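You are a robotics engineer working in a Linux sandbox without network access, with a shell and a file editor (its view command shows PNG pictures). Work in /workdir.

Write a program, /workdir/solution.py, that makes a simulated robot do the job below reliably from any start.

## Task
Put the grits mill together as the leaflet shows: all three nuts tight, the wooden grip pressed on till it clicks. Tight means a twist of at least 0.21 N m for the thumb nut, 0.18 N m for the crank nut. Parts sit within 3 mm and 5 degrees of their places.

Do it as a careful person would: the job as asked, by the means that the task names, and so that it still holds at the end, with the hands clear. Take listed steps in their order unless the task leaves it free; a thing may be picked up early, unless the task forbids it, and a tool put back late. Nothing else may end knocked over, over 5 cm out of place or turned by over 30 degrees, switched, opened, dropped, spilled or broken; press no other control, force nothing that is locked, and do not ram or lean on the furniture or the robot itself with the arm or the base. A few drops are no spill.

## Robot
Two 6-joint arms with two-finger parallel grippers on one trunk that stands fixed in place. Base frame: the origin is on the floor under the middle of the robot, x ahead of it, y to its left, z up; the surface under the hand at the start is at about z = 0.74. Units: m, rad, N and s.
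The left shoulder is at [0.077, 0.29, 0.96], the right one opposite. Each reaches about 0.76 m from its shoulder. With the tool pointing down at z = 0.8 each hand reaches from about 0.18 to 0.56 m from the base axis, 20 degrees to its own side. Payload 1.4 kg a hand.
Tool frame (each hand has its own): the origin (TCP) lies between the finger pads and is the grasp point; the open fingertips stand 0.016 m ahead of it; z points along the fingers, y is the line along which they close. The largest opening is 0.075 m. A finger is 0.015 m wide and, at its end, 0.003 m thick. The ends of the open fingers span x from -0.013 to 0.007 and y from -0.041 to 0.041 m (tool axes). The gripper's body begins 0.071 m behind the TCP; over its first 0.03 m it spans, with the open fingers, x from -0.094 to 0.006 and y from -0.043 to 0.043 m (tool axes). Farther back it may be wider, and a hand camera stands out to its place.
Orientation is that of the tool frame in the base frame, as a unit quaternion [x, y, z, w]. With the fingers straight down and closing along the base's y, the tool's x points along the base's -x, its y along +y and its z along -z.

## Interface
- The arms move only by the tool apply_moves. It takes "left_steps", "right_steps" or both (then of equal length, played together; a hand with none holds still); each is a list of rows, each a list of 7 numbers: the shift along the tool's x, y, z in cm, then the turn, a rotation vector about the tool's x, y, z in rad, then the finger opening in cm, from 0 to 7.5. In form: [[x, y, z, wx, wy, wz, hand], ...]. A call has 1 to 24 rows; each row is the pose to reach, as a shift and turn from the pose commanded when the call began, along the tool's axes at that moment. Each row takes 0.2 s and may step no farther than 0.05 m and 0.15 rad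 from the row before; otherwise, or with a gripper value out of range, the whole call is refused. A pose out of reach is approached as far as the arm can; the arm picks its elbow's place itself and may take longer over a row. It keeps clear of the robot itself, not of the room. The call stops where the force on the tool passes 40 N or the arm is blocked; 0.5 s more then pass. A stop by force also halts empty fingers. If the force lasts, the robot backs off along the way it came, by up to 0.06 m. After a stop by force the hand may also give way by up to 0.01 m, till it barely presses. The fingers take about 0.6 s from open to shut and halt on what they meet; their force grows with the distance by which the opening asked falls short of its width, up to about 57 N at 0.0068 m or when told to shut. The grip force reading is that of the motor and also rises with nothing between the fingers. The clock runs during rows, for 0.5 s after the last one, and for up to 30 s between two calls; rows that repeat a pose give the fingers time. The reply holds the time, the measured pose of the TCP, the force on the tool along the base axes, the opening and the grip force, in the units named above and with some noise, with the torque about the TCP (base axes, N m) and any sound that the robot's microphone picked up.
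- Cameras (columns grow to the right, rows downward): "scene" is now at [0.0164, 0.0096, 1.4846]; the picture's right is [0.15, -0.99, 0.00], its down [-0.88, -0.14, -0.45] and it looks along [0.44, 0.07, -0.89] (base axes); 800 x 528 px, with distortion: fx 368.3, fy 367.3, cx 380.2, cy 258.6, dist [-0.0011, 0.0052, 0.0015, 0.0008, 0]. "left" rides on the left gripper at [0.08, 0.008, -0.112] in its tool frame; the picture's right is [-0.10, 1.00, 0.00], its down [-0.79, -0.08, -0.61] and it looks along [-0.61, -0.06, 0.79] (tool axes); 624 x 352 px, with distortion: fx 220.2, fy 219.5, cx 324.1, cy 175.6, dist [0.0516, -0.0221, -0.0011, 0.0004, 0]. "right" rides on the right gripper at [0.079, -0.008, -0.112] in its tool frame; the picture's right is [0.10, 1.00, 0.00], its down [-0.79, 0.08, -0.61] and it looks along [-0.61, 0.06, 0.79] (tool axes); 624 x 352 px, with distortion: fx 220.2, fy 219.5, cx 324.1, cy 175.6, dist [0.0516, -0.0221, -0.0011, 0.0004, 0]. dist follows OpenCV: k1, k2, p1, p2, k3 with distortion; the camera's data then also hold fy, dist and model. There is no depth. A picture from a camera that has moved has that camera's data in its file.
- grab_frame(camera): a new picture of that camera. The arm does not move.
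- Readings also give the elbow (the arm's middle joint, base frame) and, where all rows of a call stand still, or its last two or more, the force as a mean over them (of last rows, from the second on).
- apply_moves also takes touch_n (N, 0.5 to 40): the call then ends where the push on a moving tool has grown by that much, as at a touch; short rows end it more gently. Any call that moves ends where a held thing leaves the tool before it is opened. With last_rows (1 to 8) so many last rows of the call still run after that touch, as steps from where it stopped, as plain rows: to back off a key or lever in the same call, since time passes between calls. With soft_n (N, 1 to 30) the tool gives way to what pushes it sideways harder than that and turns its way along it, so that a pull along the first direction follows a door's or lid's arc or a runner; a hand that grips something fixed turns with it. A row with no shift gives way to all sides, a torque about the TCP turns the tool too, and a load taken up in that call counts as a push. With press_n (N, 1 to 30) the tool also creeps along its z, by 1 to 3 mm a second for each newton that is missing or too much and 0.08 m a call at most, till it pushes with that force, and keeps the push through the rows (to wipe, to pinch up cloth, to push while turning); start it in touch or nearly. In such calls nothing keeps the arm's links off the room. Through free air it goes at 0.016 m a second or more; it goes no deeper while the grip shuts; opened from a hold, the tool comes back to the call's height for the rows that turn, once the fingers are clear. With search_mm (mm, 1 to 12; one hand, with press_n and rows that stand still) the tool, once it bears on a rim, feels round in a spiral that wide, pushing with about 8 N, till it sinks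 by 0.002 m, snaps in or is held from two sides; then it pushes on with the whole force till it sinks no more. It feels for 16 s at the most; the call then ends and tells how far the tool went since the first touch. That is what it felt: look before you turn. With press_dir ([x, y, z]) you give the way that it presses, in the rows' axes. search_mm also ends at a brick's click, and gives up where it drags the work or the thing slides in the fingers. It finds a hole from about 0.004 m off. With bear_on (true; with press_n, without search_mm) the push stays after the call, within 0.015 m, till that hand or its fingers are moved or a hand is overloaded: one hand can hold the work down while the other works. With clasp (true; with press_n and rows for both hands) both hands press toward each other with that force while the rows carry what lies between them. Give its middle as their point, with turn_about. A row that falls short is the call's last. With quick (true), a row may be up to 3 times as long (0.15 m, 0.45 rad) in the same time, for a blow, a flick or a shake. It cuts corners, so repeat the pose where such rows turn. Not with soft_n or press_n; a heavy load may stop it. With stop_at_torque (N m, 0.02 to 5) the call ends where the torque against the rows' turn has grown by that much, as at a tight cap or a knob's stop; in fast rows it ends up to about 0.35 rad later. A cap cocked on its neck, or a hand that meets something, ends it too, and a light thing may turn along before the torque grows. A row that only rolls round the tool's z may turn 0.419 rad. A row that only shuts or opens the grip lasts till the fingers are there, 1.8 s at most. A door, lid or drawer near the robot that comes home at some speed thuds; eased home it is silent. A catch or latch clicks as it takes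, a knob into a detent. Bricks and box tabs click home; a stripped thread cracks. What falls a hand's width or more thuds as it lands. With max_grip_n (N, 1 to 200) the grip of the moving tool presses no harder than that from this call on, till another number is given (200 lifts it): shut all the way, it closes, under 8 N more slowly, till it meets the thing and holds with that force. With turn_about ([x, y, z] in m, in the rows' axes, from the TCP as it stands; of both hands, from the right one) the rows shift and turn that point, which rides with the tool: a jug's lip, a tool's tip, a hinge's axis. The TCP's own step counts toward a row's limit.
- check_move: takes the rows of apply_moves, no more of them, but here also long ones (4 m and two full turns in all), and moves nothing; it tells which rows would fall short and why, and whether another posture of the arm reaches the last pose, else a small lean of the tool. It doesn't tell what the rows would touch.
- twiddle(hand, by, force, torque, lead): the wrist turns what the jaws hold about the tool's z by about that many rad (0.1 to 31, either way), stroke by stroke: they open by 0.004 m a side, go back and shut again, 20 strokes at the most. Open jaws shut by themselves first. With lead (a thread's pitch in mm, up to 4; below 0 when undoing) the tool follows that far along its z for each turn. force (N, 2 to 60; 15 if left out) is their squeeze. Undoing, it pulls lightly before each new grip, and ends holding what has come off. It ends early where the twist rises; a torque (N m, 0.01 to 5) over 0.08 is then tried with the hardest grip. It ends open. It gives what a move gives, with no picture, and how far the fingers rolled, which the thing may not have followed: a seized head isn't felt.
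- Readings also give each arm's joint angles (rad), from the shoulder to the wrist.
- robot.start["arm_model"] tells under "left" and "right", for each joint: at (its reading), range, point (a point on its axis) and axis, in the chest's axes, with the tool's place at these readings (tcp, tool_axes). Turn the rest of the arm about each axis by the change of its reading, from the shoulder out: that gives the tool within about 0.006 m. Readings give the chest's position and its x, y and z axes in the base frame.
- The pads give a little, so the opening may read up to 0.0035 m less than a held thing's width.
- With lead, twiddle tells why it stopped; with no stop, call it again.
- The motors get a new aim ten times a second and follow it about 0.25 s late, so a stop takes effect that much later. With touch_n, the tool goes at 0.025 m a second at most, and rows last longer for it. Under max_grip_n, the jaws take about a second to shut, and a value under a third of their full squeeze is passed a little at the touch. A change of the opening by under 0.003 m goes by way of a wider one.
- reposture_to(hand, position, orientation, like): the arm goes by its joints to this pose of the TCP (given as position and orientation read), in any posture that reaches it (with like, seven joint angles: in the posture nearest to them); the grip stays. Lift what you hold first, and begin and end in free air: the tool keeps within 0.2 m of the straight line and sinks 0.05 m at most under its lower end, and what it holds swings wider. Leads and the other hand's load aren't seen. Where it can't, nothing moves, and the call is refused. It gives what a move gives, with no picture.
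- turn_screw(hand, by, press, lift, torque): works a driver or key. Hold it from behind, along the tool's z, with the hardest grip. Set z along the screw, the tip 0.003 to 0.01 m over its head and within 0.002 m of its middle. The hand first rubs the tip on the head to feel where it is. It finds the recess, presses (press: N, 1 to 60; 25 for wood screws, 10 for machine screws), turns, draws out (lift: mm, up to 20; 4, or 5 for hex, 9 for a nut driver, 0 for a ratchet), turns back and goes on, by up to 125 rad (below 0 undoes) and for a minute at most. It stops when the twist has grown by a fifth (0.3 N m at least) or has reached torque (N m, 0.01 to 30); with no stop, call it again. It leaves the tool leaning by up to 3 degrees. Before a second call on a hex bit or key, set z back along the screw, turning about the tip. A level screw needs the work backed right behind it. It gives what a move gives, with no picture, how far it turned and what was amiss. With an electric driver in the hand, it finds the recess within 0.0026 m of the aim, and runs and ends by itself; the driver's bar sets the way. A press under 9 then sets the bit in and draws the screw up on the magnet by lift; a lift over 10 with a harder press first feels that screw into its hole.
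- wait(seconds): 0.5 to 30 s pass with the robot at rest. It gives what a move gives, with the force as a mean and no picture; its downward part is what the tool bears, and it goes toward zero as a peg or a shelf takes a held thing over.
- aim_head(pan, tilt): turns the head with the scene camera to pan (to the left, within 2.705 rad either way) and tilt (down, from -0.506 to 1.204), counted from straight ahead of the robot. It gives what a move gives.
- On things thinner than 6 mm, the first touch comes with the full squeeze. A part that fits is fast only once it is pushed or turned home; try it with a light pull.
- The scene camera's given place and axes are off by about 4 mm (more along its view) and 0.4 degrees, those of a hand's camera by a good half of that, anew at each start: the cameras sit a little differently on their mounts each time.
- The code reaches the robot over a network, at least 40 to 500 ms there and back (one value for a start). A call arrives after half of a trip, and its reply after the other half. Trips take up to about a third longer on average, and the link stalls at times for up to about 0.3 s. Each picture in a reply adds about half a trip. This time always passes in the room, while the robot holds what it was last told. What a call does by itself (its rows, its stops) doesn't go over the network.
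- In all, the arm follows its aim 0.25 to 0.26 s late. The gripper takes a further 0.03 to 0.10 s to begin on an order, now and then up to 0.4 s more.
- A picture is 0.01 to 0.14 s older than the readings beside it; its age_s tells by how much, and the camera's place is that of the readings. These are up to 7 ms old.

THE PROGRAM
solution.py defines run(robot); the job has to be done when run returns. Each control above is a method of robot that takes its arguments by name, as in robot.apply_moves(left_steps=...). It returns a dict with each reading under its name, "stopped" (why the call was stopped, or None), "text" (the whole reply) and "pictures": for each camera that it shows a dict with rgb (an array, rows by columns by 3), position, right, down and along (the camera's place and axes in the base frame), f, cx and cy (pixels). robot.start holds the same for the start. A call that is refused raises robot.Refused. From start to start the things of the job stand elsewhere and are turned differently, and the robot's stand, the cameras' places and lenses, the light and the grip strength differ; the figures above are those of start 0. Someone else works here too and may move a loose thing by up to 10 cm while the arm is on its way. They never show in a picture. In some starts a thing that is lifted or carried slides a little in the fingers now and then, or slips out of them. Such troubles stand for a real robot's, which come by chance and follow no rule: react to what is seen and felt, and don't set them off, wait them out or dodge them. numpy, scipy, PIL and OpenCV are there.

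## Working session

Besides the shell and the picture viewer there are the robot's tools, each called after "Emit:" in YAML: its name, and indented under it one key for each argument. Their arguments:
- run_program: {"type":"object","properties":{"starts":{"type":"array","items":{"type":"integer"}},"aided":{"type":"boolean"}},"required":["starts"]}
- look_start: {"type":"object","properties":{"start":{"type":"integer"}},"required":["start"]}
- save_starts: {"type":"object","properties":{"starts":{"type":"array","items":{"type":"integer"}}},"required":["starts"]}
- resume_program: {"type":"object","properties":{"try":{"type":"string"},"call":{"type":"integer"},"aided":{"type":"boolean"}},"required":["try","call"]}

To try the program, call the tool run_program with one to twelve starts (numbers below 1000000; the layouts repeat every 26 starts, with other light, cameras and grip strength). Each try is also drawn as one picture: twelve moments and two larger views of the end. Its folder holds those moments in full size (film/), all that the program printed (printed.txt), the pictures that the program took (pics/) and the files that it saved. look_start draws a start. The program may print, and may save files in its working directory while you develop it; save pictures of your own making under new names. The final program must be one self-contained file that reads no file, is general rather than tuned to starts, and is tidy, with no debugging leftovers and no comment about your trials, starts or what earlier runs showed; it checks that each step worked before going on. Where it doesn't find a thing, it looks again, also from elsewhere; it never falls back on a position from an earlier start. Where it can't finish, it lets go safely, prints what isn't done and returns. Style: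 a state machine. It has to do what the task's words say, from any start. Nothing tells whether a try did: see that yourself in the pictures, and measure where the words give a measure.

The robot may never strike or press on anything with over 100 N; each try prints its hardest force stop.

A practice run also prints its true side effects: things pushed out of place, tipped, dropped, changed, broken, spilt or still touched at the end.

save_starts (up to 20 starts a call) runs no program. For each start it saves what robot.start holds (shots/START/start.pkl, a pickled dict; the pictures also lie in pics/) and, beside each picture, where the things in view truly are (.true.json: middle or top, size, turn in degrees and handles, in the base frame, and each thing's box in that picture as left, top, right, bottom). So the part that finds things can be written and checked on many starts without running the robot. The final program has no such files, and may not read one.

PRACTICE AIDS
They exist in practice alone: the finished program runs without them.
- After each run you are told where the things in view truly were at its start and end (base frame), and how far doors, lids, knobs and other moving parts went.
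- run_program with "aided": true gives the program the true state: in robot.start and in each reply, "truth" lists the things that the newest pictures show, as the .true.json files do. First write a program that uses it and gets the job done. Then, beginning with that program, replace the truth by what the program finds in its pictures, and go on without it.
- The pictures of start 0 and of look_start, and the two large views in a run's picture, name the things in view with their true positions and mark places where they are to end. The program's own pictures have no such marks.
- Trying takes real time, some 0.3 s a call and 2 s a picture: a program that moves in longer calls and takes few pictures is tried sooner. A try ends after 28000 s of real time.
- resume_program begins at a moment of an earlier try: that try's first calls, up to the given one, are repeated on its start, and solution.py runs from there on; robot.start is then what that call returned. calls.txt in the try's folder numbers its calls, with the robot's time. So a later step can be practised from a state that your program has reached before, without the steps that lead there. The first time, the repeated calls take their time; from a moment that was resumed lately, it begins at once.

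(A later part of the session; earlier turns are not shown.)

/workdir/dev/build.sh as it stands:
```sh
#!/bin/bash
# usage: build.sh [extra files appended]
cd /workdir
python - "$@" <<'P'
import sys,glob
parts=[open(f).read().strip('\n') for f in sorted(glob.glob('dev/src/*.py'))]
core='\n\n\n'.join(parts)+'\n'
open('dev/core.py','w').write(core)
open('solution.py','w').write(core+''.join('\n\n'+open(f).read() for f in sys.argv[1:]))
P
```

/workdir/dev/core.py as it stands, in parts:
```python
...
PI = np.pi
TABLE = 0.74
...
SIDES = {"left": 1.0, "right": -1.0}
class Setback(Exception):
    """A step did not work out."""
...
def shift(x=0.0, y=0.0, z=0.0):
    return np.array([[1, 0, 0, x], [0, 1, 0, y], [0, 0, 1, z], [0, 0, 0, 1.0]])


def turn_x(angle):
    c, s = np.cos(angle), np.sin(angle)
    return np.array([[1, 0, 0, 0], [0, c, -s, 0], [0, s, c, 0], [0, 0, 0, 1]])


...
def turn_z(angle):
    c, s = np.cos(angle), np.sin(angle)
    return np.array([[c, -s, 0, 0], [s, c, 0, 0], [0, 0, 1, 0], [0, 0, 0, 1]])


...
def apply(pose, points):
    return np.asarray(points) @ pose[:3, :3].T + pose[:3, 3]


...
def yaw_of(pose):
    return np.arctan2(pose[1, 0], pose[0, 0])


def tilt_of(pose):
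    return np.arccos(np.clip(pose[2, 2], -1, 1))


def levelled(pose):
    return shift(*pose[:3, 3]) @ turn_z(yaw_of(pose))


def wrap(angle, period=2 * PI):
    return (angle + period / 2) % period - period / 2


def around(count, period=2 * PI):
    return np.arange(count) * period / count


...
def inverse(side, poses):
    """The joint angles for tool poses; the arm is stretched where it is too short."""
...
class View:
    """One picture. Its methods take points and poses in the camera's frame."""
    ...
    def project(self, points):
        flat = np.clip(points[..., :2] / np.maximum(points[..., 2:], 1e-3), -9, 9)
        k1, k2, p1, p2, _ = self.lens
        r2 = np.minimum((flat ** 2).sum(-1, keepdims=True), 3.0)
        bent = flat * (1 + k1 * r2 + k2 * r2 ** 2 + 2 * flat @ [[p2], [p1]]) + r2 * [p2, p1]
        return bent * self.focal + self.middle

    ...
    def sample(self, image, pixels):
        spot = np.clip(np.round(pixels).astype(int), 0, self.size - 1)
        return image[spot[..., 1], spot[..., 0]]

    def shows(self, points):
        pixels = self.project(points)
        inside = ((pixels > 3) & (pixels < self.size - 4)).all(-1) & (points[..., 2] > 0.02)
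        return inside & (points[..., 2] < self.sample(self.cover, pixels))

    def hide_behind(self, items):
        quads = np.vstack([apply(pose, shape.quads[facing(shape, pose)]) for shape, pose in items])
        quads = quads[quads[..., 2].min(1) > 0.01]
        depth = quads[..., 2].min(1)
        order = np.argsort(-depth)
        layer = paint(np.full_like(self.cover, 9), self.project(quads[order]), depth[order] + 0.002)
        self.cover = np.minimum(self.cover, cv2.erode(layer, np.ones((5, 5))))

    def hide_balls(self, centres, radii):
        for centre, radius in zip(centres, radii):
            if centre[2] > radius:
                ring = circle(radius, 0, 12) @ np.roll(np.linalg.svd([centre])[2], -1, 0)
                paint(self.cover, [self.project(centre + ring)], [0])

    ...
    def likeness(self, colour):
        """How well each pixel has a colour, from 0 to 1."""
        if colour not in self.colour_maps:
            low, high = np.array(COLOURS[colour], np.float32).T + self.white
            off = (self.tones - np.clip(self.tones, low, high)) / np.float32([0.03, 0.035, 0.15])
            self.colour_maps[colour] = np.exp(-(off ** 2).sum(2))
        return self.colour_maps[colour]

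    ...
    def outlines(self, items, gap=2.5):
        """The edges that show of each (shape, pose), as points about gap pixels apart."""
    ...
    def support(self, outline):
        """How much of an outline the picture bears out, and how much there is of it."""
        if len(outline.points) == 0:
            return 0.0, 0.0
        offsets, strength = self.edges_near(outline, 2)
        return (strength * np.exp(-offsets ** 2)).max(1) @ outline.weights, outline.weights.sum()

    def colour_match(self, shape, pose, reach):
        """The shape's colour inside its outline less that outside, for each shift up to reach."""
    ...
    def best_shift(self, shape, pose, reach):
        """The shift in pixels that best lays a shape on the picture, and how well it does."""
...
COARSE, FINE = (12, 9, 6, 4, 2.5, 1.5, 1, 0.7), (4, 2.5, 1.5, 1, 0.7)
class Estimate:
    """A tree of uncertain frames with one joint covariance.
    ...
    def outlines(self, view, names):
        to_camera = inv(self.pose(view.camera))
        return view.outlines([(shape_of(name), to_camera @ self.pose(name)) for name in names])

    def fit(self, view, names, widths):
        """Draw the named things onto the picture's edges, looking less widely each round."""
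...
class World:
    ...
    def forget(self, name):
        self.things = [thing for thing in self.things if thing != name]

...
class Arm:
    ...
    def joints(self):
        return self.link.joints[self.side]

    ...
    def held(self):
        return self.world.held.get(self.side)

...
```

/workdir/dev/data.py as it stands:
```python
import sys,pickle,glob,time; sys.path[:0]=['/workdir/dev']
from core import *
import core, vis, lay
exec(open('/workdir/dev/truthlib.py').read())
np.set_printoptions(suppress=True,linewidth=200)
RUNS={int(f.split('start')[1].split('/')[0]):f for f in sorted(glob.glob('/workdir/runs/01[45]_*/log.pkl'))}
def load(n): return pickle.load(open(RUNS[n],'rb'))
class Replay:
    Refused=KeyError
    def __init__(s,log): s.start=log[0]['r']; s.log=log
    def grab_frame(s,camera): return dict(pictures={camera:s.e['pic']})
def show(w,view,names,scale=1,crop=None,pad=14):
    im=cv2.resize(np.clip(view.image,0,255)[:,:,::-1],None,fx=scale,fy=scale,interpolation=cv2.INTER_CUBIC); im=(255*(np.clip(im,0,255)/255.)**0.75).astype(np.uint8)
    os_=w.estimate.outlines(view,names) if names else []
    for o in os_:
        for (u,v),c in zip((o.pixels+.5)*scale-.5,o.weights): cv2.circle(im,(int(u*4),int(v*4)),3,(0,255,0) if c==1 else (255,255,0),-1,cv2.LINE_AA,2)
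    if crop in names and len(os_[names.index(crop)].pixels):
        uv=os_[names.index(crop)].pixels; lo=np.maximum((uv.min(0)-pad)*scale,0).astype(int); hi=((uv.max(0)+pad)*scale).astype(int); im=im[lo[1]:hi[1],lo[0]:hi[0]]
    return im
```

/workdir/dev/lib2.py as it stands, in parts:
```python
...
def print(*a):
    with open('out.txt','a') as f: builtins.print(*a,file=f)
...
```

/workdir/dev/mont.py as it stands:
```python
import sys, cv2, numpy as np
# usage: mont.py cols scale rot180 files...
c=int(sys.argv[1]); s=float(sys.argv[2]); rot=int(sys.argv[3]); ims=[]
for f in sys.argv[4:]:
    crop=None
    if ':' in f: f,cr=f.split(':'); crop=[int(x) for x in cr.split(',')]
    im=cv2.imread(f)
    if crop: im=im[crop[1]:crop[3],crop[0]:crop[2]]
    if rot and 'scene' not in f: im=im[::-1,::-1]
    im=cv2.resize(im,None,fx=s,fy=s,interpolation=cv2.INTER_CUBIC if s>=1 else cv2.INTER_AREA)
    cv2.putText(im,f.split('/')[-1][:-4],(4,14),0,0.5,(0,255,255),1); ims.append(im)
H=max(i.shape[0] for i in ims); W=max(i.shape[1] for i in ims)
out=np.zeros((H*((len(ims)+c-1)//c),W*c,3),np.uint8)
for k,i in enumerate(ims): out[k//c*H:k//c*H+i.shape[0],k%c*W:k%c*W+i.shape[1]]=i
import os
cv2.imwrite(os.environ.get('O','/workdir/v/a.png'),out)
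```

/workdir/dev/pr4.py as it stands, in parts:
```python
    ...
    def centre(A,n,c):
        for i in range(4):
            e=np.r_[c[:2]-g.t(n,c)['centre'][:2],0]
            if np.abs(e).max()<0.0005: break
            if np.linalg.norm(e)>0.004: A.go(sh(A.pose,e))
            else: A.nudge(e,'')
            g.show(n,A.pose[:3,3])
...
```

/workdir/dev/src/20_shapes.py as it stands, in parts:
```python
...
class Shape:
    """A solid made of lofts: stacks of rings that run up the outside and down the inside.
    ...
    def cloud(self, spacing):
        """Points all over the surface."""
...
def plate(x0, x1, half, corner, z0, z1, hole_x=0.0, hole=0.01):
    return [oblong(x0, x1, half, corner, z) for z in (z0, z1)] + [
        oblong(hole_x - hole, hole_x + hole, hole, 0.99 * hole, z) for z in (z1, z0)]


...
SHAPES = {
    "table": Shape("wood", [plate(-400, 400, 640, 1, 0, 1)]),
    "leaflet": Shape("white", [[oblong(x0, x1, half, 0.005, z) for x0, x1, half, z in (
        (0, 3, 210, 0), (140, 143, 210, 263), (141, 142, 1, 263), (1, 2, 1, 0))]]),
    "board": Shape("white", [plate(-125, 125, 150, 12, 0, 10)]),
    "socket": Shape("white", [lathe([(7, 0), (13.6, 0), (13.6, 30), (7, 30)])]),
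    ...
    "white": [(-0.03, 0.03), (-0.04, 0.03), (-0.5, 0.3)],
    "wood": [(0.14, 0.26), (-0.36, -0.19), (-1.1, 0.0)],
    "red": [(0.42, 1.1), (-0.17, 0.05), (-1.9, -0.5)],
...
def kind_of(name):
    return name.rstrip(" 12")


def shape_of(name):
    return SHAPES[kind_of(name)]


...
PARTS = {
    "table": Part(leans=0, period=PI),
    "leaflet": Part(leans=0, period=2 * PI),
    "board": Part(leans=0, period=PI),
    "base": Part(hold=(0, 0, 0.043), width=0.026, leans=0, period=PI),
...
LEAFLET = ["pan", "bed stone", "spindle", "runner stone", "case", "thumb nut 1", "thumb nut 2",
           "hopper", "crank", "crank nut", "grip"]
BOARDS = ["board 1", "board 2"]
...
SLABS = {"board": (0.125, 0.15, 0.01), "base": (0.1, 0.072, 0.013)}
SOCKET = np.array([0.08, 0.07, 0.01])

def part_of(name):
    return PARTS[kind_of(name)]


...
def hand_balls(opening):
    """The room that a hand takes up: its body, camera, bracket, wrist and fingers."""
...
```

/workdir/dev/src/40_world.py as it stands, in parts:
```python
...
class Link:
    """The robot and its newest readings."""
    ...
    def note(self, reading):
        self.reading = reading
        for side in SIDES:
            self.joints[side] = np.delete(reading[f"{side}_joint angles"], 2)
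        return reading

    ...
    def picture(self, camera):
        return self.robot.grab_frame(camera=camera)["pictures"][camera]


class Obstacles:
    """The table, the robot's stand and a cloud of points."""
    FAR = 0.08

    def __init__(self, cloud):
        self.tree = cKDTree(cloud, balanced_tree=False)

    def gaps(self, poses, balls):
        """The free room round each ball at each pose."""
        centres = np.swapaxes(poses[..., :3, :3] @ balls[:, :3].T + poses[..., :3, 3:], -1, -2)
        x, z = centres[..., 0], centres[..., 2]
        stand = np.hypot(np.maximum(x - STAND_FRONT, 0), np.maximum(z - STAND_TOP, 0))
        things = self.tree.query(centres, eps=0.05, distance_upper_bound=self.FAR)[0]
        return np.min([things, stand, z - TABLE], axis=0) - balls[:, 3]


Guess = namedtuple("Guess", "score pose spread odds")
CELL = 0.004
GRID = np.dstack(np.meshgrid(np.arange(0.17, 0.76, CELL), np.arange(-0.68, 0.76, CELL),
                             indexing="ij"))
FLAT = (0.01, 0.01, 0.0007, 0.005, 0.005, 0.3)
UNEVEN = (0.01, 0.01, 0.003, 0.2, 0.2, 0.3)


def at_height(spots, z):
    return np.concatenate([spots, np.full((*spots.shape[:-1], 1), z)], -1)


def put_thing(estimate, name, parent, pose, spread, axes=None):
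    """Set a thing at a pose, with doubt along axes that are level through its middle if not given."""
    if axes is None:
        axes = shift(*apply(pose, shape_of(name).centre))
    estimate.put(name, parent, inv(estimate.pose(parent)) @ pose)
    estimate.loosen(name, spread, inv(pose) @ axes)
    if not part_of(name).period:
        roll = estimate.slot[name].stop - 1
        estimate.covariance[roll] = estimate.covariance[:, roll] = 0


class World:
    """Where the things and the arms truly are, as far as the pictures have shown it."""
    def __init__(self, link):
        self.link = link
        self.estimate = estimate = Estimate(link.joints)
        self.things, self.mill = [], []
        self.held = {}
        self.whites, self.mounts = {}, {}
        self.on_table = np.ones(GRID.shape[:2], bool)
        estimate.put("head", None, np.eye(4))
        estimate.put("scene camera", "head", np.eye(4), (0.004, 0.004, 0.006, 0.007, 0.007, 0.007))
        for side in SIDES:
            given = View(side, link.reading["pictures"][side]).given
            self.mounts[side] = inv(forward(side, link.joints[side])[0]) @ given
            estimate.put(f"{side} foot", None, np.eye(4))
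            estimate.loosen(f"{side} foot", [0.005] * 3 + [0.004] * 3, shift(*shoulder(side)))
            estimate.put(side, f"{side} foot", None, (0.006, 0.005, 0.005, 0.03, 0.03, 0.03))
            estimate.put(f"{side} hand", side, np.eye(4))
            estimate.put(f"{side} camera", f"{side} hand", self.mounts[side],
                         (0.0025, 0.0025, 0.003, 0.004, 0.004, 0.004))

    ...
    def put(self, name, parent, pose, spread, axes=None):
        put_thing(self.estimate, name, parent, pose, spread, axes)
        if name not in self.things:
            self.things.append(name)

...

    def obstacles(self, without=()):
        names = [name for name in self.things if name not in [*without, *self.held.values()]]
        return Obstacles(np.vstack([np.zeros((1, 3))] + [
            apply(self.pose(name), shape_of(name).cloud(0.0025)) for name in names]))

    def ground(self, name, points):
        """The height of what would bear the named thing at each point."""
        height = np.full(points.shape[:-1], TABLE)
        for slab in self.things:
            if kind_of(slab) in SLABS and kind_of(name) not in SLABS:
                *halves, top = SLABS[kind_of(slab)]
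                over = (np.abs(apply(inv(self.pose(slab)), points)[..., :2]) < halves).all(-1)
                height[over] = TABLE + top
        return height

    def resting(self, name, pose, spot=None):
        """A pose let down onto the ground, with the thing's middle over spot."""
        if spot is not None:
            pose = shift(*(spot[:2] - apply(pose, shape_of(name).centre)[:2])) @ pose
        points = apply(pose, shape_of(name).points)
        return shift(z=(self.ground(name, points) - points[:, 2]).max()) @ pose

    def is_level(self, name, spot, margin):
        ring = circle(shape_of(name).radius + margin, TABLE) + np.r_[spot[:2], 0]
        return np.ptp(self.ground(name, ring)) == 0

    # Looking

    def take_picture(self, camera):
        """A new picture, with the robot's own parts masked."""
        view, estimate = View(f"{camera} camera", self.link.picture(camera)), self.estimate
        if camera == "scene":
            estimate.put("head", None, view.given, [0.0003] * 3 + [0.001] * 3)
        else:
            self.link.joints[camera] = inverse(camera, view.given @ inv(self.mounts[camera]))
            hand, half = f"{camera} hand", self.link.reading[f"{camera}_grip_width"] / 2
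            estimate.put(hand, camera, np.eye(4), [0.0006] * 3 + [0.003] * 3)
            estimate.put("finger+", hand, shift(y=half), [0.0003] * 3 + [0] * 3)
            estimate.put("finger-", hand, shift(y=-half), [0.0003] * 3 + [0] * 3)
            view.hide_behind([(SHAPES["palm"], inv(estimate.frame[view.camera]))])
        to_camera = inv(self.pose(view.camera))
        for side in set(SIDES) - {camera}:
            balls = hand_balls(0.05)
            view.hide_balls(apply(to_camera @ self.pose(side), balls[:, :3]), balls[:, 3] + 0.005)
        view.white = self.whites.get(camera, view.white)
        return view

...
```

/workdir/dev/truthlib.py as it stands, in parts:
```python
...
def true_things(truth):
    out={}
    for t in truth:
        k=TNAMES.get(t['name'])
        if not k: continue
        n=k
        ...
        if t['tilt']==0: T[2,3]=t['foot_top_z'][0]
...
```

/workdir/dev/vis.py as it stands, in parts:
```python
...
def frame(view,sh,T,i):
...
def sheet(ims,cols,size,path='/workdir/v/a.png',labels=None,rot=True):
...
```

```bash
cd /workdir; python - <<'E'
p='dev/src/40_world.py'; s=open(p).read()
a=s.index('    # Looking')
s=s[:a].rstrip()+'\n'
s=s.replace('''        self.whites, self.mounts = {}, {}
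        self.on_table = np.ones(GRID.shape[:2], bool)
''','''        self.mounts = {}
''')
s=s.replace('''Guess = namedtuple("Guess", "score pose spread odds")
CELL = 0.004
GRID = np.dstack(np.meshgrid(np.arange(0.17, 0.76, CELL), np.arange(-0.68, 0.76, CELL),
                             indexing="ij"))
FLAT = (0.01, 0.01, 0.0007, 0.005, 0.005, 0.3)
UNEVEN = (0.01, 0.01, 0.003, 0.2, 0.2, 0.3)
''','''CELL = 0.004
GRID = np.dstack(np.meshgrid(np.arange(0.16, 0.95, CELL), np.arange(-0.75, 0.8, CELL),
                             indexing="ij"))
''')
s=s.replace('''class Obstacles:
    """The table, the robot's stand and a cloud of points."""
    FAR = 0.08

    def __init__(self, cloud):
        self.tree = cKDTree(cloud, balanced_tree=False)
''','''class Obstacles:
    """A cloud of points, the table, the robot's stand and any wall beside the table."""
    FAR = 0.08

    def __init__(self, cloud, table_y):
        self.tree, self.table_y = cKDTree(cloud, balanced_tree=False), table_y
''')
s=s.replace('''        x, z = centres[..., 0], centres[..., 2]
''','''        x, y, z = np.moveaxis(centres, -1, 0)
        walls = TABLE_HALVES[1] - np.abs(y - self.table_y)
''')
s=s.replace("np.min([things, stand, z - TABLE], axis=0)","np.min([things, stand, walls, z - TABLE], axis=0)")
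a=s.index('    def obstacles('); b=s.index('    def ground(')
s=s[:a]+'''    def obstacles(self, without=()):
        clouds = [apply(self.pose(name), shape_of(name).cloud(0.003)) for name in self.things
                  if name not in ["table", *without, *self.held.values()]]
        return Obstacles(np.vstack([np.zeros(3), *clouds]), self.table()[1, 3])

    def table(self):
        return self.pose("table") if "table" in self.things else shift(0.55, 0, TABLE)

    def on_table(self, spots, margin):
        local = apply(inv(self.table()), at_height(spots, TABLE))[..., :2]
        return (np.abs(local) < TABLE_HALVES - margin).all(-1)

'''+s[b:]
s=s.replace("if kind_of(slab) in SLABS and kind_of(name) not in SLABS:","if kind_of(slab) in SLABS and name in LEAFLET:")
open(p,'w').write(s)
p='dev/src/20_shapes.py'; s=open(p).read()
s=s.replace('SOCKET = np','TABLE_HALVES = np.array([0.4, 0.64])\nSOCKET = np')
open(p,'w').write(s)
E
cat > dev/src/45_eyes.py <<'E'
# ---------------------------------------------------------------------------- finding things

Guess = namedtuple("Guess", "score pose spread doubt")
FLAT = (0.012, 0.012, 0.0007, 0.003, 0.003, 0.2)
UNEVEN = (0.012, 0.012, 0.002, 0.2, 0.2, 0.2)
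FINGERS = ["finger+", "finger-"]
PLAIN_ENOUGH = 0.85


class Eyes:
    """Takes pictures and brings the world into line with them."""

    def __init__(self, world):
        self.world, self.link, self.whites = world, world.link, {}

    def take_picture(self, camera):
        """A new picture, with the robot's hands masked."""
        world, estimate = self.world, self.world.estimate
        view = View(f"{camera} camera", self.link.picture(camera))
        if camera == "scene":
            estimate.put("head", None, view.given, [0.0003] * 3 + [0.001] * 3)
        else:
            self.link.joints[camera] = inverse(camera, view.given @ inv(world.mounts[camera]))
            hand, half = f"{camera} hand", self.link.reading[f"{camera}_grip_width"] / 2
            estimate.put(hand, camera, np.eye(4), [0.0006] * 3 + [0.003] * 3)
            for name, way in zip(FINGERS, (1, -1)):
                estimate.put(name, hand, shift(y=way * half), [0.0003] * 3 + [0] * 3)
            view.hide_behind([(SHAPES["palm"], inv(estimate.frame[view.camera]))])
        for side in set(SIDES) - {camera}:
            balls = hand_balls(0.05)
            view.hide_balls(apply(self.seen(view, side), balls[:, :3]), balls[:, 3])
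        view.white = self.whites.get(view.camera, self.whites.get("scene camera", view.white))
        return view

    def seen(self, view, name):
        """A thing's pose in the camera's frame."""
        return inv(self.world.pose(view.camera)) @ self.world.pose(name)

    def in_view(self, view, names):
        return [name for name in names
                if view.shows(apply(self.seen(view, name), shape_of(name).points[::7])).any()]

    def masked(self, view, names):
        """The same picture, less what the named things cover."""
        view = copy.copy(view)
        items = [(shape_of(name), self.seen(view, name)) for name in self.in_view(view, names)]
        if items:
            view.hide_behind(items)
        return view

    def balance_white(self, view, points):
        """Take the brightest of some points on the boards or the table as white."""
        points = apply(inv(self.world.pose(view.camera)), points)
        tones = view.sample(view.tones, view.project(points[view.shows(points)]))
        if len(tones) > 200:
            bright = tones[np.argsort(tones[:, 2])[int(0.7 * len(tones)):int(0.92 * len(tones))]]
            view.white = self.whites[view.camera] = np.median(bright, axis=0)
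            view.colour_maps.clear()

    @staticmethod
    def scores(estimate, view, names):
        """How well the edges and colours of a picture bear out each thing; None if it hardly shows."""
        to_camera, scores = inv(estimate.pose(view.camera)), {}
        for name, outline in zip(names, estimate.outlines(view, names)):
            borne, total = view.support(outline)
            scores[name] = borne / (total + 2) if total > 5 else None
        return scores

    def colour_spots(self, view, name, near):
        """The places on the table with the most of a thing's colour."""
        world, shape = self.world, shape_of(name)
        points = apply(inv(world.pose(view.camera)),
                       at_height(GRID, TABLE + 0.005 + min(shape.centre[2], 0.025)))
        like = view.sample(view.likeness(shape.colour), view.project(points))
        like *= view.shows(points) & world.on_table(GRID, -0.01)
        coarse = max(1, int(shape.radius / CELL / 12))
        like = cv2.blur(like, (coarse, coarse))[::coarse, ::coarse]
        spots, size = GRID[::coarse, ::coarse], 0.55 * max(shape.radius, 0.012) / CELL / coarse
        blob = cv2.GaussianBlur(like, (0, 0), size) - 0.7 * cv2.GaussianBlur(like, (0, 0), 2 * size)
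        peaks = (blob > 0.02) & (blob == cv2.dilate(blob, np.ones((9, 9))))
        peaks &= self.is_open(name, spots, near)
        return spots[peaks][np.argsort(-blob[peaks])[:4]]

    def is_open(self, name, spots, near):
        """Whether a thing may be at each spot: close enough, and not where another one is."""
        world, possible = self.world, np.ones(spots.shape[:-1], bool)
        if near is not None:
            possible &= norm(spots - near[:2], axis=-1) < 0.16
        for other in world.things:
            rivals = kind_of(name) == kind_of(other) or (name in LEAFLET and other in LEAFLET)
            if other != name and rivals and other not in world.held.values():
                room = max(shape_of(other).radius * (0.3 if other == "crank" else 0.55), 0.015)
                possible &= norm(spots - world.middle(other)[:2], axis=-1) > room
        return possible

    def ways_to_lie(self, name, spot):
        """The turns in which a thing may lie at a spot, each with its spread and doubt."""
        part = part_of(name)
        tilts = [(rest, FLAT) for rest in part.rests]
        if part.leans and not self.world.is_level(name, spot, 0.008):
            tilts += [(rest, UNEVEN) for rest in part.rests]
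            tilts += [(0.7, UNEVEN), (PI - 0.7, UNEVEN)] * (part.leans > 0.5)
        for tilt, spread in tilts:
            period = part.period or 2 * PI * (abs(np.sin(tilt)) > 0.1)
            count = 1 if name == "table" else round(period / (0.26 if part.period else 0.52))
            doubt = 0.02 * (spread is UNEVEN) + 0.06 * (abs(tilt) > 1)
            for yaw in around(max(count, 1), period):
                yield turn_z(yaw) @ turn_x(tilt), spread, doubt

    def rough_guess(self, view, name, spot, turn, spread, doubt):
        world, shape = self.world, shape_of(name)
        camera = world.pose(view.camera)
        pose = world.resting(name, turn, spot)
        middle = apply(inv(camera) @ pose, shape.centre)
        reach = min(int((0.4 * shape.radius + 0.008) * view.focal[0] / norm(middle)), 90) + 1
        offset, score = view.best_shift(shape, inv(camera) @ pose, reach)
        ray = camera[:3, :3] @ view.ray(view.project(middle) + offset)
        for _ in range(2):
            drop = apply(pose, shape.centre)[2] - camera[2, 3]
            pose = world.resting(name, turn, camera[:3, 3] + ray * drop / min(ray[2], -0.1))
        return Guess(score - doubt, pose, spread, doubt)

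    def refined(self, view, name, guess):
        trial, shape = Estimate(), shape_of(name)
        trial.put(view.camera, None, self.world.pose(view.camera), [0.001] * 3 + [0.004] * 3)
        put_thing(trial, name, None, guess.pose, guess.spread)
        size = shape.radius / norm((guess.pose - trial.pose(view.camera))[:3, 3]) * view.focal[0]
        trial.fit(view, [name], [width for width in COARSE if width < max(size / 6, 2)] + [0.7])
        pose = trial.pose(name)
        edges = self.scores(trial, view, [name])[name] or 0
        colour = view.colour_match(shape, inv(trial.pose(view.camera)) @ pose, 0)[0, 0]
        return guess._replace(score=1.3 * edges + 0.7 * colour - guess.doubt, pose=pose)

    def recognise(self, view, name, near=None, likely=()):
        """Look for a thing, at its likely poses and wherever its colour shows."""
        world = self.world
        view = self.masked(view, [other for other in world.things
                                  if other not in [name, "table", *BOARDS]])
        guesses = []
        for spot in self.colour_spots(view, name, near):
            rough = [self.rough_guess(view, name, spot, *way)
                     for way in self.ways_to_lie(name, spot)]
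            rough.sort(key=lambda guess: -guess.score)
            best_of_kind = {guess.doubt: guess for guess in reversed(rough[3:])}
            guesses += rough[:3] + list(best_of_kind.values())
        top = max([guess.score for guess in guesses], default=0)
        guesses = [guess for guess in guesses if guess.score > top - 0.3]
        guesses += [Guess(0, pose, spread, 0) for pose, spread in likely]
        guesses = [self.refined(view, name, guess) for guess in guesses]
        best = max(guesses, key=lambda guess: guess.score, default=None)
        self.last = sorted(guesses, key=lambda guess: -guess.score)
        if best is None or best.score < PLAIN_ENOUGH:
            return False
        pose = best.pose
        if best.spread is FLAT:
            pose = world.resting(name, levelled(pose) if tilt_of(pose) < 0.1 else pose)
        world.put(name, None, pose, best.spread)
        world.estimate.fit(view, [name], FINE[1:])
        return True
E
dev/build.sh
cat > dev/t15.py <<'E'
from data import *
ORDER=["table","board 1","board 2","leaflet","base","case","runner stone","hopper","pan","bed stone","crank","thumb nut 1","thumb nut 2","grip","crank nut"]
def err(w,n,tt):
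    c=w.middle(n); k,(T,t)=min(((k,v) for k,v in tt.items() if kind_of(k)==kind_of(n)),key=lambda kv:norm(c-kv[1][1]['centre']),default=(0,(0,0)))
    if not k: return None
    d=(c-t['centre'])*1000
    if 'board' in n: d[2]=0
    per=part_of(n).period
    return d,np.degrees(tilt_of(w.pose(n)))-t['tilt'],np.degrees(wrap(yaw_of(w.pose(n))-np.radians(t['yaw']),per)) if per else 0
def one(n):
    L=load(n); R=Replay(L); link=Link(R); w=World(link); ey=Eyes(w); R.e=L[1]; link.note(R.e['r']); tt=true_things(R.e['truth'])
    v=ey.take_picture('scene'); ey.balance_white(v,at_height(GRID[35:105:2,70:320:2].reshape(-1,2),TABLE)); v.edge_maps
    out=f'{n}'; t0=time.time()
    for name in ORDER:
        ok=ey.recognise(v,name); g=ey.last
        other=[x.score for x in g if norm((x.pose-g[0].pose)[:3]@np.r_[shape_of(name).centre,1])>.04]
        out+=f' {name[:2]+name[-1]}:{g[0].score*100 if g else 0:.0f}'+(f'/{other[0]*100:.0f}' if other and name[-1]!='1' else '')
        if not ok: out+='MISS'; continue
        e=err(w,name,tt)
        if e and (norm(e[0])>8 or abs(e[1])>6 or abs(e[2])>4): out+=f'[{norm(e[0]):.0f}mm {e[1]:.0f} {e[2]:.0f}]'
    return out+f' {time.time()-t0:.0f}s',show(w,v,w.things)
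if __name__=='__main__':
    from multiprocessing import Pool
    cv2.setNumThreads(1)
    ns=[int(a) for a in sys.argv[1:]] or sorted(RUNS); r=Pool(2).map(one,ns); print('\n'.join(x[0] for x in r))
    for n,x in zip(ns,r): cv2.imwrite(f'/workdir/p/scene{n}.png',x[1])
E
cd dev; export OMP_NUM_THREADS=1 OPENBLAS_NUM_THREADS=1; time python t15.py
```

```text
106 tae:51/34MISS bo1:160 bo2:146 let:77/77MISS bae:168 cae:156 rue:110/54[4mm -10 0] hor:151 pan:134 bee:162 crk:75/73MISS th1:152 th2:146 grp:143 crt:169/132 6s
108 tae:54MISS bo1:151[617mm 0 9] bo2:144/97 let:85/83 bae:164 cae:158 rue:171 hor:146 pan:52/33MISS bee:111[5mm -9 0] crk:73/55MISS th1:161 th2:153 grp:134 crt:162/125 8s
109 tae:49MISS bo1:151 bo2:141[8mm 0 -0] let:110/80 bae:168 cae:160 rue:168 hor:157 pan:151[9mm 0 0] bee:168 crk:76/74MISS th1:161 th2:154 grp:164/131 crt:158/140[9mm 0 0] 6s
110 tae:60/58MISS bo1:152 bo2:146 let:73/70MISS bae:168 cae:155 rue:174 hor:129 pan:126 bee:171 crk:106/78[220mm 104 149] th1:157 th2:153 grp:127[12mm -0 0] crt:174 7s
112 tae:79MISS bo1:169 bo2:146/96 let:134/81 bae:172 cae:158 rue:159 hor:149 pan:53/35MISS bee:181 crk:91/71[707mm 90 88] th1:156 th2:143[6mm -49 0] grp:160 crt:163/142[9mm 42 0] 6s
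114 tae:40MISS bo1:157[12mm 0 -0] bo2:147 let:79/63MISS bae:173 cae:149[9mm 0 0] rue:177 hor:156[9mm 0 0] pan:61/37MISS bee:138 crk:74/73MISS th1:162 th2:128[5mm 7 0] grp:157[8mm 0 0] crt:172 7s
115 tae:56/43MISS bo1:156[10mm 0 0] bo2:142[11mm 0 1] let:81/64MISS bae:164[10mm 0 -0] cae:139[9mm 0 0] rue:132[10mm 9 0] hor:162 pan:50/44MISS bee:158[8mm -0 0] crk:73/52MISS th1:161[9mm 0 0] th2:146/93[9mm 0 0] grp:132 crt:126/117 8s
116 tae:40MISS bo1:156 bo2:147 let:117/70 bae:170 cae:163 rue:162 hor:156 pan:61/39MISS bee:148 crk:75/65MISS th1:172 th2:142 grp:155 crt:160/134[10mm 51 0] 7s
119 tae:111 bo1:160[585mm 0 -6] bo2:141 let:137/86 bae:172 cae:158 rue:155 hor:157 pan:148 bee:175 crk:118/113[693mm 0 134] th1:153[5mm -16 0] th2:137[6mm -12 0] grp:149 crt:152/132 6s
120 tae:41MISS bo1:149 bo2:159 let:94/75 bae:173[8mm 0 -0] cae:162 rue:145 hor:158 pan:155 bee:180 crk:88/79[114mm 0 8] th1:165 th2:148 grp:161 crt:118/105[135mm -90 0] 7s
122 tae:50/42MISS bo1:158 bo2:136 let:90/87 bae:170 cae:156 rue:145 hor:160 pan:61/42MISS bee:171 crk:60/53MISS th1:154 th2:148/87 grp:162 crt:168/139 7s
124 tae:42MISS bo1:153[593mm 0 10] bo2:145[9mm 0 0] let:87/73 bae:170 cae:159 rue:163 hor:155 pan:144 bee:103[4mm -11 0] crk:80/78MISS th1:157[6mm 28 0] th2:156 grp:145/112 crt:168 7s
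125 tae:34/32MISS bo1:156 bo2:143 let:82/67MISS bae:163 cae:120 rue:162 hor:149 pan:134 bee:158 crk:68/66MISS th1:154 th2:148/88 grp:152 crt:159/132 7s
real	0m47.815s
user	1m31.492s
sys	0m0.351s
```

```bash
cd /workdir/dev; export OMP_NUM_THREADS=1 OPENBLAS_NUM_THREADS=1; cat > t16.py <<'E'
from data import *
ims=[]
for n in (108,122,125,114):
    L=load(n); R=Replay(L); link=Link(R); w=World(link); ey=Eyes(w); R.e=L[1]; link.note(R.e['r']); tt=true_things(R.e['truth'])
    v=ey.take_picture('scene'); ey.balance_white(v,at_height(GRID[35:105:2,70:320:2].reshape(-1,2),TABLE))
    for name in('pan','crank'):
        c=v.project(apply(inv(v.given),tt[name][1]['centre'])).astype(int); sl=np.s_[c[1]-40:c[1]+40,c[0]-40:c[0]+40]
        g=ey.refined(v,name,Guess(0,tt[name][0],UNEVEN,0)); w.put(name,None,g.pose,0)
        print(n,name,round(g.score,2),(ey.colour_spots(v,name,None)-tt[name][1]['centre'][:2]).round(3).tolist(), (v.tones[c[1],c[0]]-v.white).round(2))
        ims+=[show(w,v,[name],3)[c[1]*3-120:c[1]*3+120,c[0]*3-120:c[0]*3+120],np.dstack([(v.likeness(shape_of(name).colour)[sl]*255).astype(np.uint8)]*3)]; w.forget(name)
    ims+=[np.dstack([(v.likeness('wood')*255).astype(np.uint8)]*3)]
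vis.sheet(ims,5,(260,220),rot=False)
E
python t16.py
```

```text
108 pan 1.31 [[-0.425, 0.128], [-0.217, 0.112], [0.011, -1.048], [-0.425, -0.804]] [ 0.15 -0.22 -0.87]
108 crank 1.67 [[-0.288, 0.569], [-0.288, -0.075], [-0.288, 0.217], [-0.288, 0.125]] [-0.01  0.01 -0.47]
122 pan 1.31 [[-0.377, -0.049], [-0.177, -0.017], [-0.377, -0.857], [-0.377, -0.605]] [ 0.18 -0.25 -0.75]
122 crank 1.68 [[-0.248, 0.712], [-0.248, 0.008], [-0.248, 0.836], [-0.248, 0.252]] [-0.    0.01 -0.65]
125 pan 1.34 [[-0.021, -0.005], [-0.289, 0.003], [0.347, -0.173], [-0.353, -0.137]] [ 0.11 -0.13 -0.77]
125 crank 1.43 [[-0.228, 0.84], [-0.228, 0.696], [-0.228, 0.536], [0.164, 0.84]] [ 0.13 -0.17 -0.47]
114 pan 1.3 [[-0.217, 0.139], [-0.437, -0.125], [-0.437, -0.597], [-0.437, -0.773]] [ 0.17 -0.21 -0.62]
114 crank 1.71 [[-0.14, -0.279], [-0.14, 0.369], [-0.14, -0.159], [-0.14, 0.073]] [-0.02  0.04 -0.96]
```

View /workdir/v/a.png

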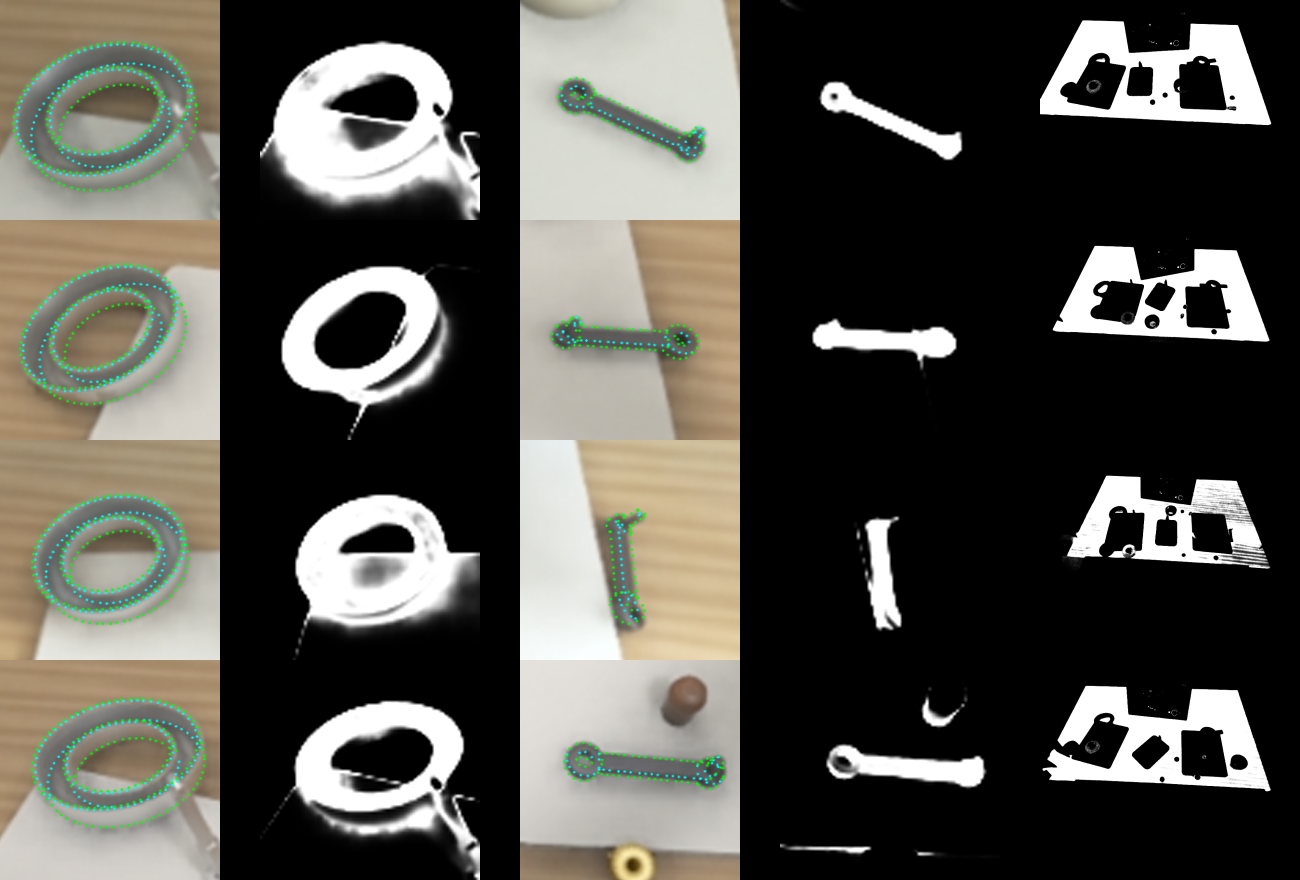

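```bash
cd /workdir; python - <<'E'
p='dev/src/20_shapes.py'; s=open(p).read()
a=s.index('    "table": Shape'); b=s.index('    "board": Shape'); s=s[:a]+s[b:]
a=s.index('    "table": Part'); b=s.index('    "board": Part'); s=s[:a]+s[b:]
s=s.replace('TABLE_HALVES = np.array([0.4, 0.64])\n','')
s=s.replace('"wood": [(0.14, 0.26), (-0.36, -0.19), (-1.1, 0.0)]','"wood": [(0.08, 0.28), (-0.38, -0.19), (-1.2, 0.3)]')
open(p,'w').write(s)
p='dev/src/40_world.py'; s=open(p).read()
s=s.replace('''    def __init__(self, cloud, table_y):
        self.tree, self.table_y = cKDTree(cloud, balanced_tree=False), table_y
''','''    def __init__(self, cloud, table):
        self.tree, self.table = cKDTree(cloud, balanced_tree=False), table
''')
s=s.replace("walls = TABLE_HALVES[1] - np.abs(y - self.table_y)","walls = np.minimum(self.table.left - y, y - self.table.right)")
a=s.index('CELL = 0.004'); b=s.index('def put_thing')
s=s[:a]+'''CELL = 0.004
GRID = np.dstack(np.meshgrid(np.arange(0.186, 0.95, CELL), np.arange(-0.8, 0.85, CELL),
                             indexing="ij"))


def at_height(spots, z):
    return np.concatenate([spots, np.full((*spots.shape[:-1], 1), z)], -1)


class Table:
    """The table's edges. At the back it ends where the leaflet or a wall stands on it."""

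    def __init__(self, cells):
        xs, ys = GRID[:, 0, 0], GRID[0, :, 1]
        self.front = xs[cells.mean(1) > 0.1].min()
        self.right, self.left = ys[cells.mean(0) > 0.1][[0, -1]]
        self.back = np.c_[(cells * xs[:, None]).max(0), ys][(ys > self.right + 0.03)
                                                            & (ys < self.left - 0.03)]
        self.cloud = np.vstack([at_height(self.back + (0.45 * height, 0), TABLE + height)
                                for height in np.arange(0, 0.3, 0.01)])

    def inset(self, spots):
        """How far spots lie from the nearest edge."""
        x, y = spots[..., 0], spots[..., 1]
        back = np.interp(y, self.back[:, 1], self.back[:, 0])
        return np.min([x - self.front, back - x, y - self.right, self.left - y], axis=0)


'''+s[b:]
a=s.index('    def obstacles('); b=s.index('    def ground(')
s=s[:a]+'''    def obstacles(self, without=()):
        clouds = [apply(self.pose(name), shape_of(name).cloud(0.003)) for name in self.things
                  if name not in [*without, *self.held.values()]]
        return Obstacles(np.vstack([self.table.cloud, *clouds]), self.table)

'''+s[b:]
s=s.replace("        self.mounts = {}\n","        self.mounts = {}\n        self.table = Table(np.ones(GRID.shape[:2], bool))\n")
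open(p,'w').write(s)
p='dev/src/45_eyes.py'; s=open(p).read()
s=s.replace("world.on_table(GRID, -0.01)","(world.table.inset(GRID) > -0.02)")
s=s.replace('count = 1 if name == "table" else round','count = round')
s=s.replace('[name, "table", *BOARDS]','[name, *BOARDS]')
s=s.replace('''    @staticmethod
    def scores''','''    def find_table(self, view):
        points = apply(inv(self.world.pose(view.camera)), at_height(GRID, TABLE))
        wood = view.sample(view.likeness("wood"), view.project(points)) * view.shows(points)
        cells = cv2.morphologyEx((cv2.blur(wood, (3, 3)) > 0.4).astype(np.uint8), cv2.MORPH_OPEN,
                                 np.ones((3, 3)))
        _, labels, stats, _ = cv2.connectedComponentsWithStats(cells)
        cells *= (stats[:, cv2.CC_STAT_AREA] > 1500)[labels]
        if cells.mean() < 0.15:
            raise Setback("the table is not to be seen")
        self.world.table = Table(cv2.morphologyEx(cells, cv2.MORPH_CLOSE, np.ones((1, 45)),
                                                  borderValue=0) | cells)

    @staticmethod
    def scores''')
open(p,'w').write(s)
p='dev/t15.py'; s=open(p).read()
s=s.replace('"table",','').replace('"leaflet",','').replace("v.edge_maps\n","v.edge_maps; ey.find_table(v)\n").replace("out=f'{n}';","T=w.table; out=f'{n} {T.front:.2f} {T.left:.2f} {T.left-T.right:.2f} {T.back[:,0].min():.2f}';")
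open(p,'w').write(s)
E
dev/build.sh; cd dev; export OMP_NUM_THREADS=1 OPENBLAS_NUM_THREADS=1; time python t15.py
```

```text
106 0.19 0.63 1.29 0.63 bo1:160 bo2:146 bae:168 cae:156 rue:87/45[4mm -10 0] hor:150 pan:132 bee:161 crk:144 th1:152 th2:146 grp:143/94 crt:169 5s
108 0.22 0.73 1.28 0.71 bo1:151[617mm 0 9] bo2:143 bae:164 cae:159 rue:171 hor:146 pan:134 bee:137 crk:163 th1:161 th2:153 grp:133 crt:162 5s
109 0.19 0.69 1.29 0.67 bo1:150 bo2:141[8mm 0 -0] bae:168 cae:160 rue:168 hor:156 pan:151 bee:167 crk:133[7mm -24 1] th1:162 th2:153 grp:163/124 crt:158 4s
110 0.19 0.68 1.28 0.61 bo1:152 bo2:145 bae:168 cae:154 rue:173 hor:129 pan:127 bee:171 crk:113/106[1109mm 90 -51] th1:154 th2:152/74 grp:125[12mm -0 0] crt:173 6s
112 0.26 0.68 1.28 0.77 bo1:169 bo2:146 bae:172 cae:160 rue:159 hor:149 pan:124[9mm -8 0] bee:182 crk:150 th1:156 th2:139 grp:160 crt:163[7mm 43 0] 5s
114 0.20 0.72 1.28 0.67 bo1:158[11mm 0 -0] bo2:147 bae:173 cae:149[8mm 0 0] rue:178 hor:156[9mm 0 0] pan:128 bee:138 crk:169[8mm 0 0] th1:162 th2:124/108[5mm 6 0] grp:157[8mm 0 0] crt:110/98[639mm 90 0] 5s
115 0.19 0.69 1.28 0.59 bo1:156[10mm 0 0] bo2:141[11mm 0 1] bae:165[10mm 0 -0] cae:141[8mm 0 0] rue:59MISS hor:161 pan:135[10mm 0 0] bee:159[9mm -0 0] crk:135[9mm -1 0] th1:161[9mm 0 0] th2:146/90[10mm 0 0] grp:125 crt:127 7s
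116 0.27 0.58 1.28 0.71 bo1:156 bo2:148 bae:170 cae:162 rue:163 hor:158 pan:144 bee:149 crk:169 th1:173 th2:141 grp:155 crt:160[8mm 52 0] 5s
119 0.27 0.78 1.27 0.77 bo1:160[585mm 0 -6] bo2:143 bae:170 cae:161 rue:155 hor:162 pan:149 bee:176 crk:161/116 th1:156[4mm -16 0] th2:146[3mm -13 0] grp:149 crt:154/117 4s
120 0.19 0.58 1.27 0.66 bo1:151 bo2:159 bae:173[9mm 0 -0] cae:161 rue:144 hor:158 pan:155 bee:180 crk:99/98[323mm 90 1] th1:166 th2:149 grp:160 crt:149/119[5mm -180 0] 5s
122 0.22 0.68 1.28 0.69 bo1:158 bo2:137 bae:170 cae:156 rue:145 hor:159 pan:129 bee:171 crk:167 th1:155 th2:147 grp:163 crt:168 5s
124 0.19 0.74 1.28 0.67 bo1:154[593mm 0 10] bo2:145[9mm 0 0] bae:169 cae:160 rue:163 hor:156 pan:144 bee:142 crk:168 th1:156 th2:153 grp:146/77 crt:168 6s
125 0.19 0.63 1.28 0.66 bo1:157 bo2:144 bae:163 cae:119 rue:43/37MISS hor:149 pan:134 bee:158 crk:147/118[11mm -5 -1] th1:154 th2:147/89 grp:151 crt:159/149 5s
real	0m36.536s
user	1m9.330s
sys	0m0.340s
```

```bash
cd /workdir; python - <<'E'
p='dev/src/20_shapes.py'; s=open(p).read()
s=s.replace('''    "palm":''','''    "stand": Shape("black", [plate(0, 154, 460, 1, 880, 890)]),
    "palm":''')
open(p,'w').write(s)
p='dev/src/45_eyes.py'; s=open(p).read()
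s=s.replace('''[0.001] * 3)
        else:''','''[0.001] * 3)
            view.hide_behind([(SHAPES["stand"], self.seen(view, None))])
        else:''')
s=s.replace('''        blob = cv2.GaussianBlur(like, (0, 0), size) - 0.7 * cv2.GaussianBlur(like, (0, 0), 2 * size)
''','''        blob = sum(weight * cv2.GaussianBlur(like, (0, 0), blur, borderType=cv2.BORDER_CONSTANT)
                   for weight, blur in ((1, size), (-0.7, 2 * size)))
''').replace("[:4]]","[:5]]")
open(p,'w').write(s)
p='dev/t15.py'; s=open(p).read()
s=s.replace("norm(e[0])>8 or abs(e[1])>6","12<norm(e[0])<(500 if 'board' in name else 2000) or abs(e[1])>6").replace("abs(e[2])>4","abs(e[2])>11")
open(p,'w').write(s)
E
dev/build.sh; cd dev; export OMP_NUM_THREADS=1 OPENBLAS_NUM_THREADS=1; python t15.py 106 110 114 115 120 125; cd ..; python dev/mont.py 2 1.2 0 p/scene110.png:60,120,700,400 p/scene115.png:60,120,700,400 p/scene120.png:60,120,700,400 p/scene125.png:60,120,700,400
```

```text
106 0.19 0.63 1.29 0.63 bo1:160 bo2:146 bae:168 cae:156 rue:87/56[4mm -10 0] hor:151 pan:132 bee:162 crk:144 th1:159 th2:146 grp:143/94 crt:169 5s
110 0.19 0.68 1.28 0.61 bo1:152 bo2:145 bae:168 cae:155 rue:173 hor:151 pan:126 bee:172 crk:151/132[220mm 103 150] th1:154 th2:152/96 grp:126 crt:174 6s
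114 0.20 0.72 1.28 0.67 bo1:158 bo2:147 bae:173 cae:149 rue:177 hor:156 pan:129 bee:138 crk:169 th1:163 th2:129/111[5mm 6 0] grp:157 crt:171 5s
115 0.19 0.69 1.28 0.59 bo1:156 bo2:141 bae:164 cae:141 rue:131[11mm 7 0] hor:162 pan:135 bee:158 crk:135/114 th1:161 th2:146/91 grp:129 crt:119/110 7s
120 0.19 0.58 1.27 0.66 bo1:149 bo2:159 bae:172 cae:162 rue:140/63 hor:157 pan:155 bee:180 crk:133/104[116mm 0 12] th1:166 th2:147 grp:160 crt:150/118[5mm -90 0] 5s
125 0.19 0.63 1.28 0.66 bo1:157 bo2:144 bae:163 cae:119/65 rue:163 hor:149 pan:135 bee:162 crk:147/117 th1:154 th2:147/86 grp:151 crt:159/107 5s
```

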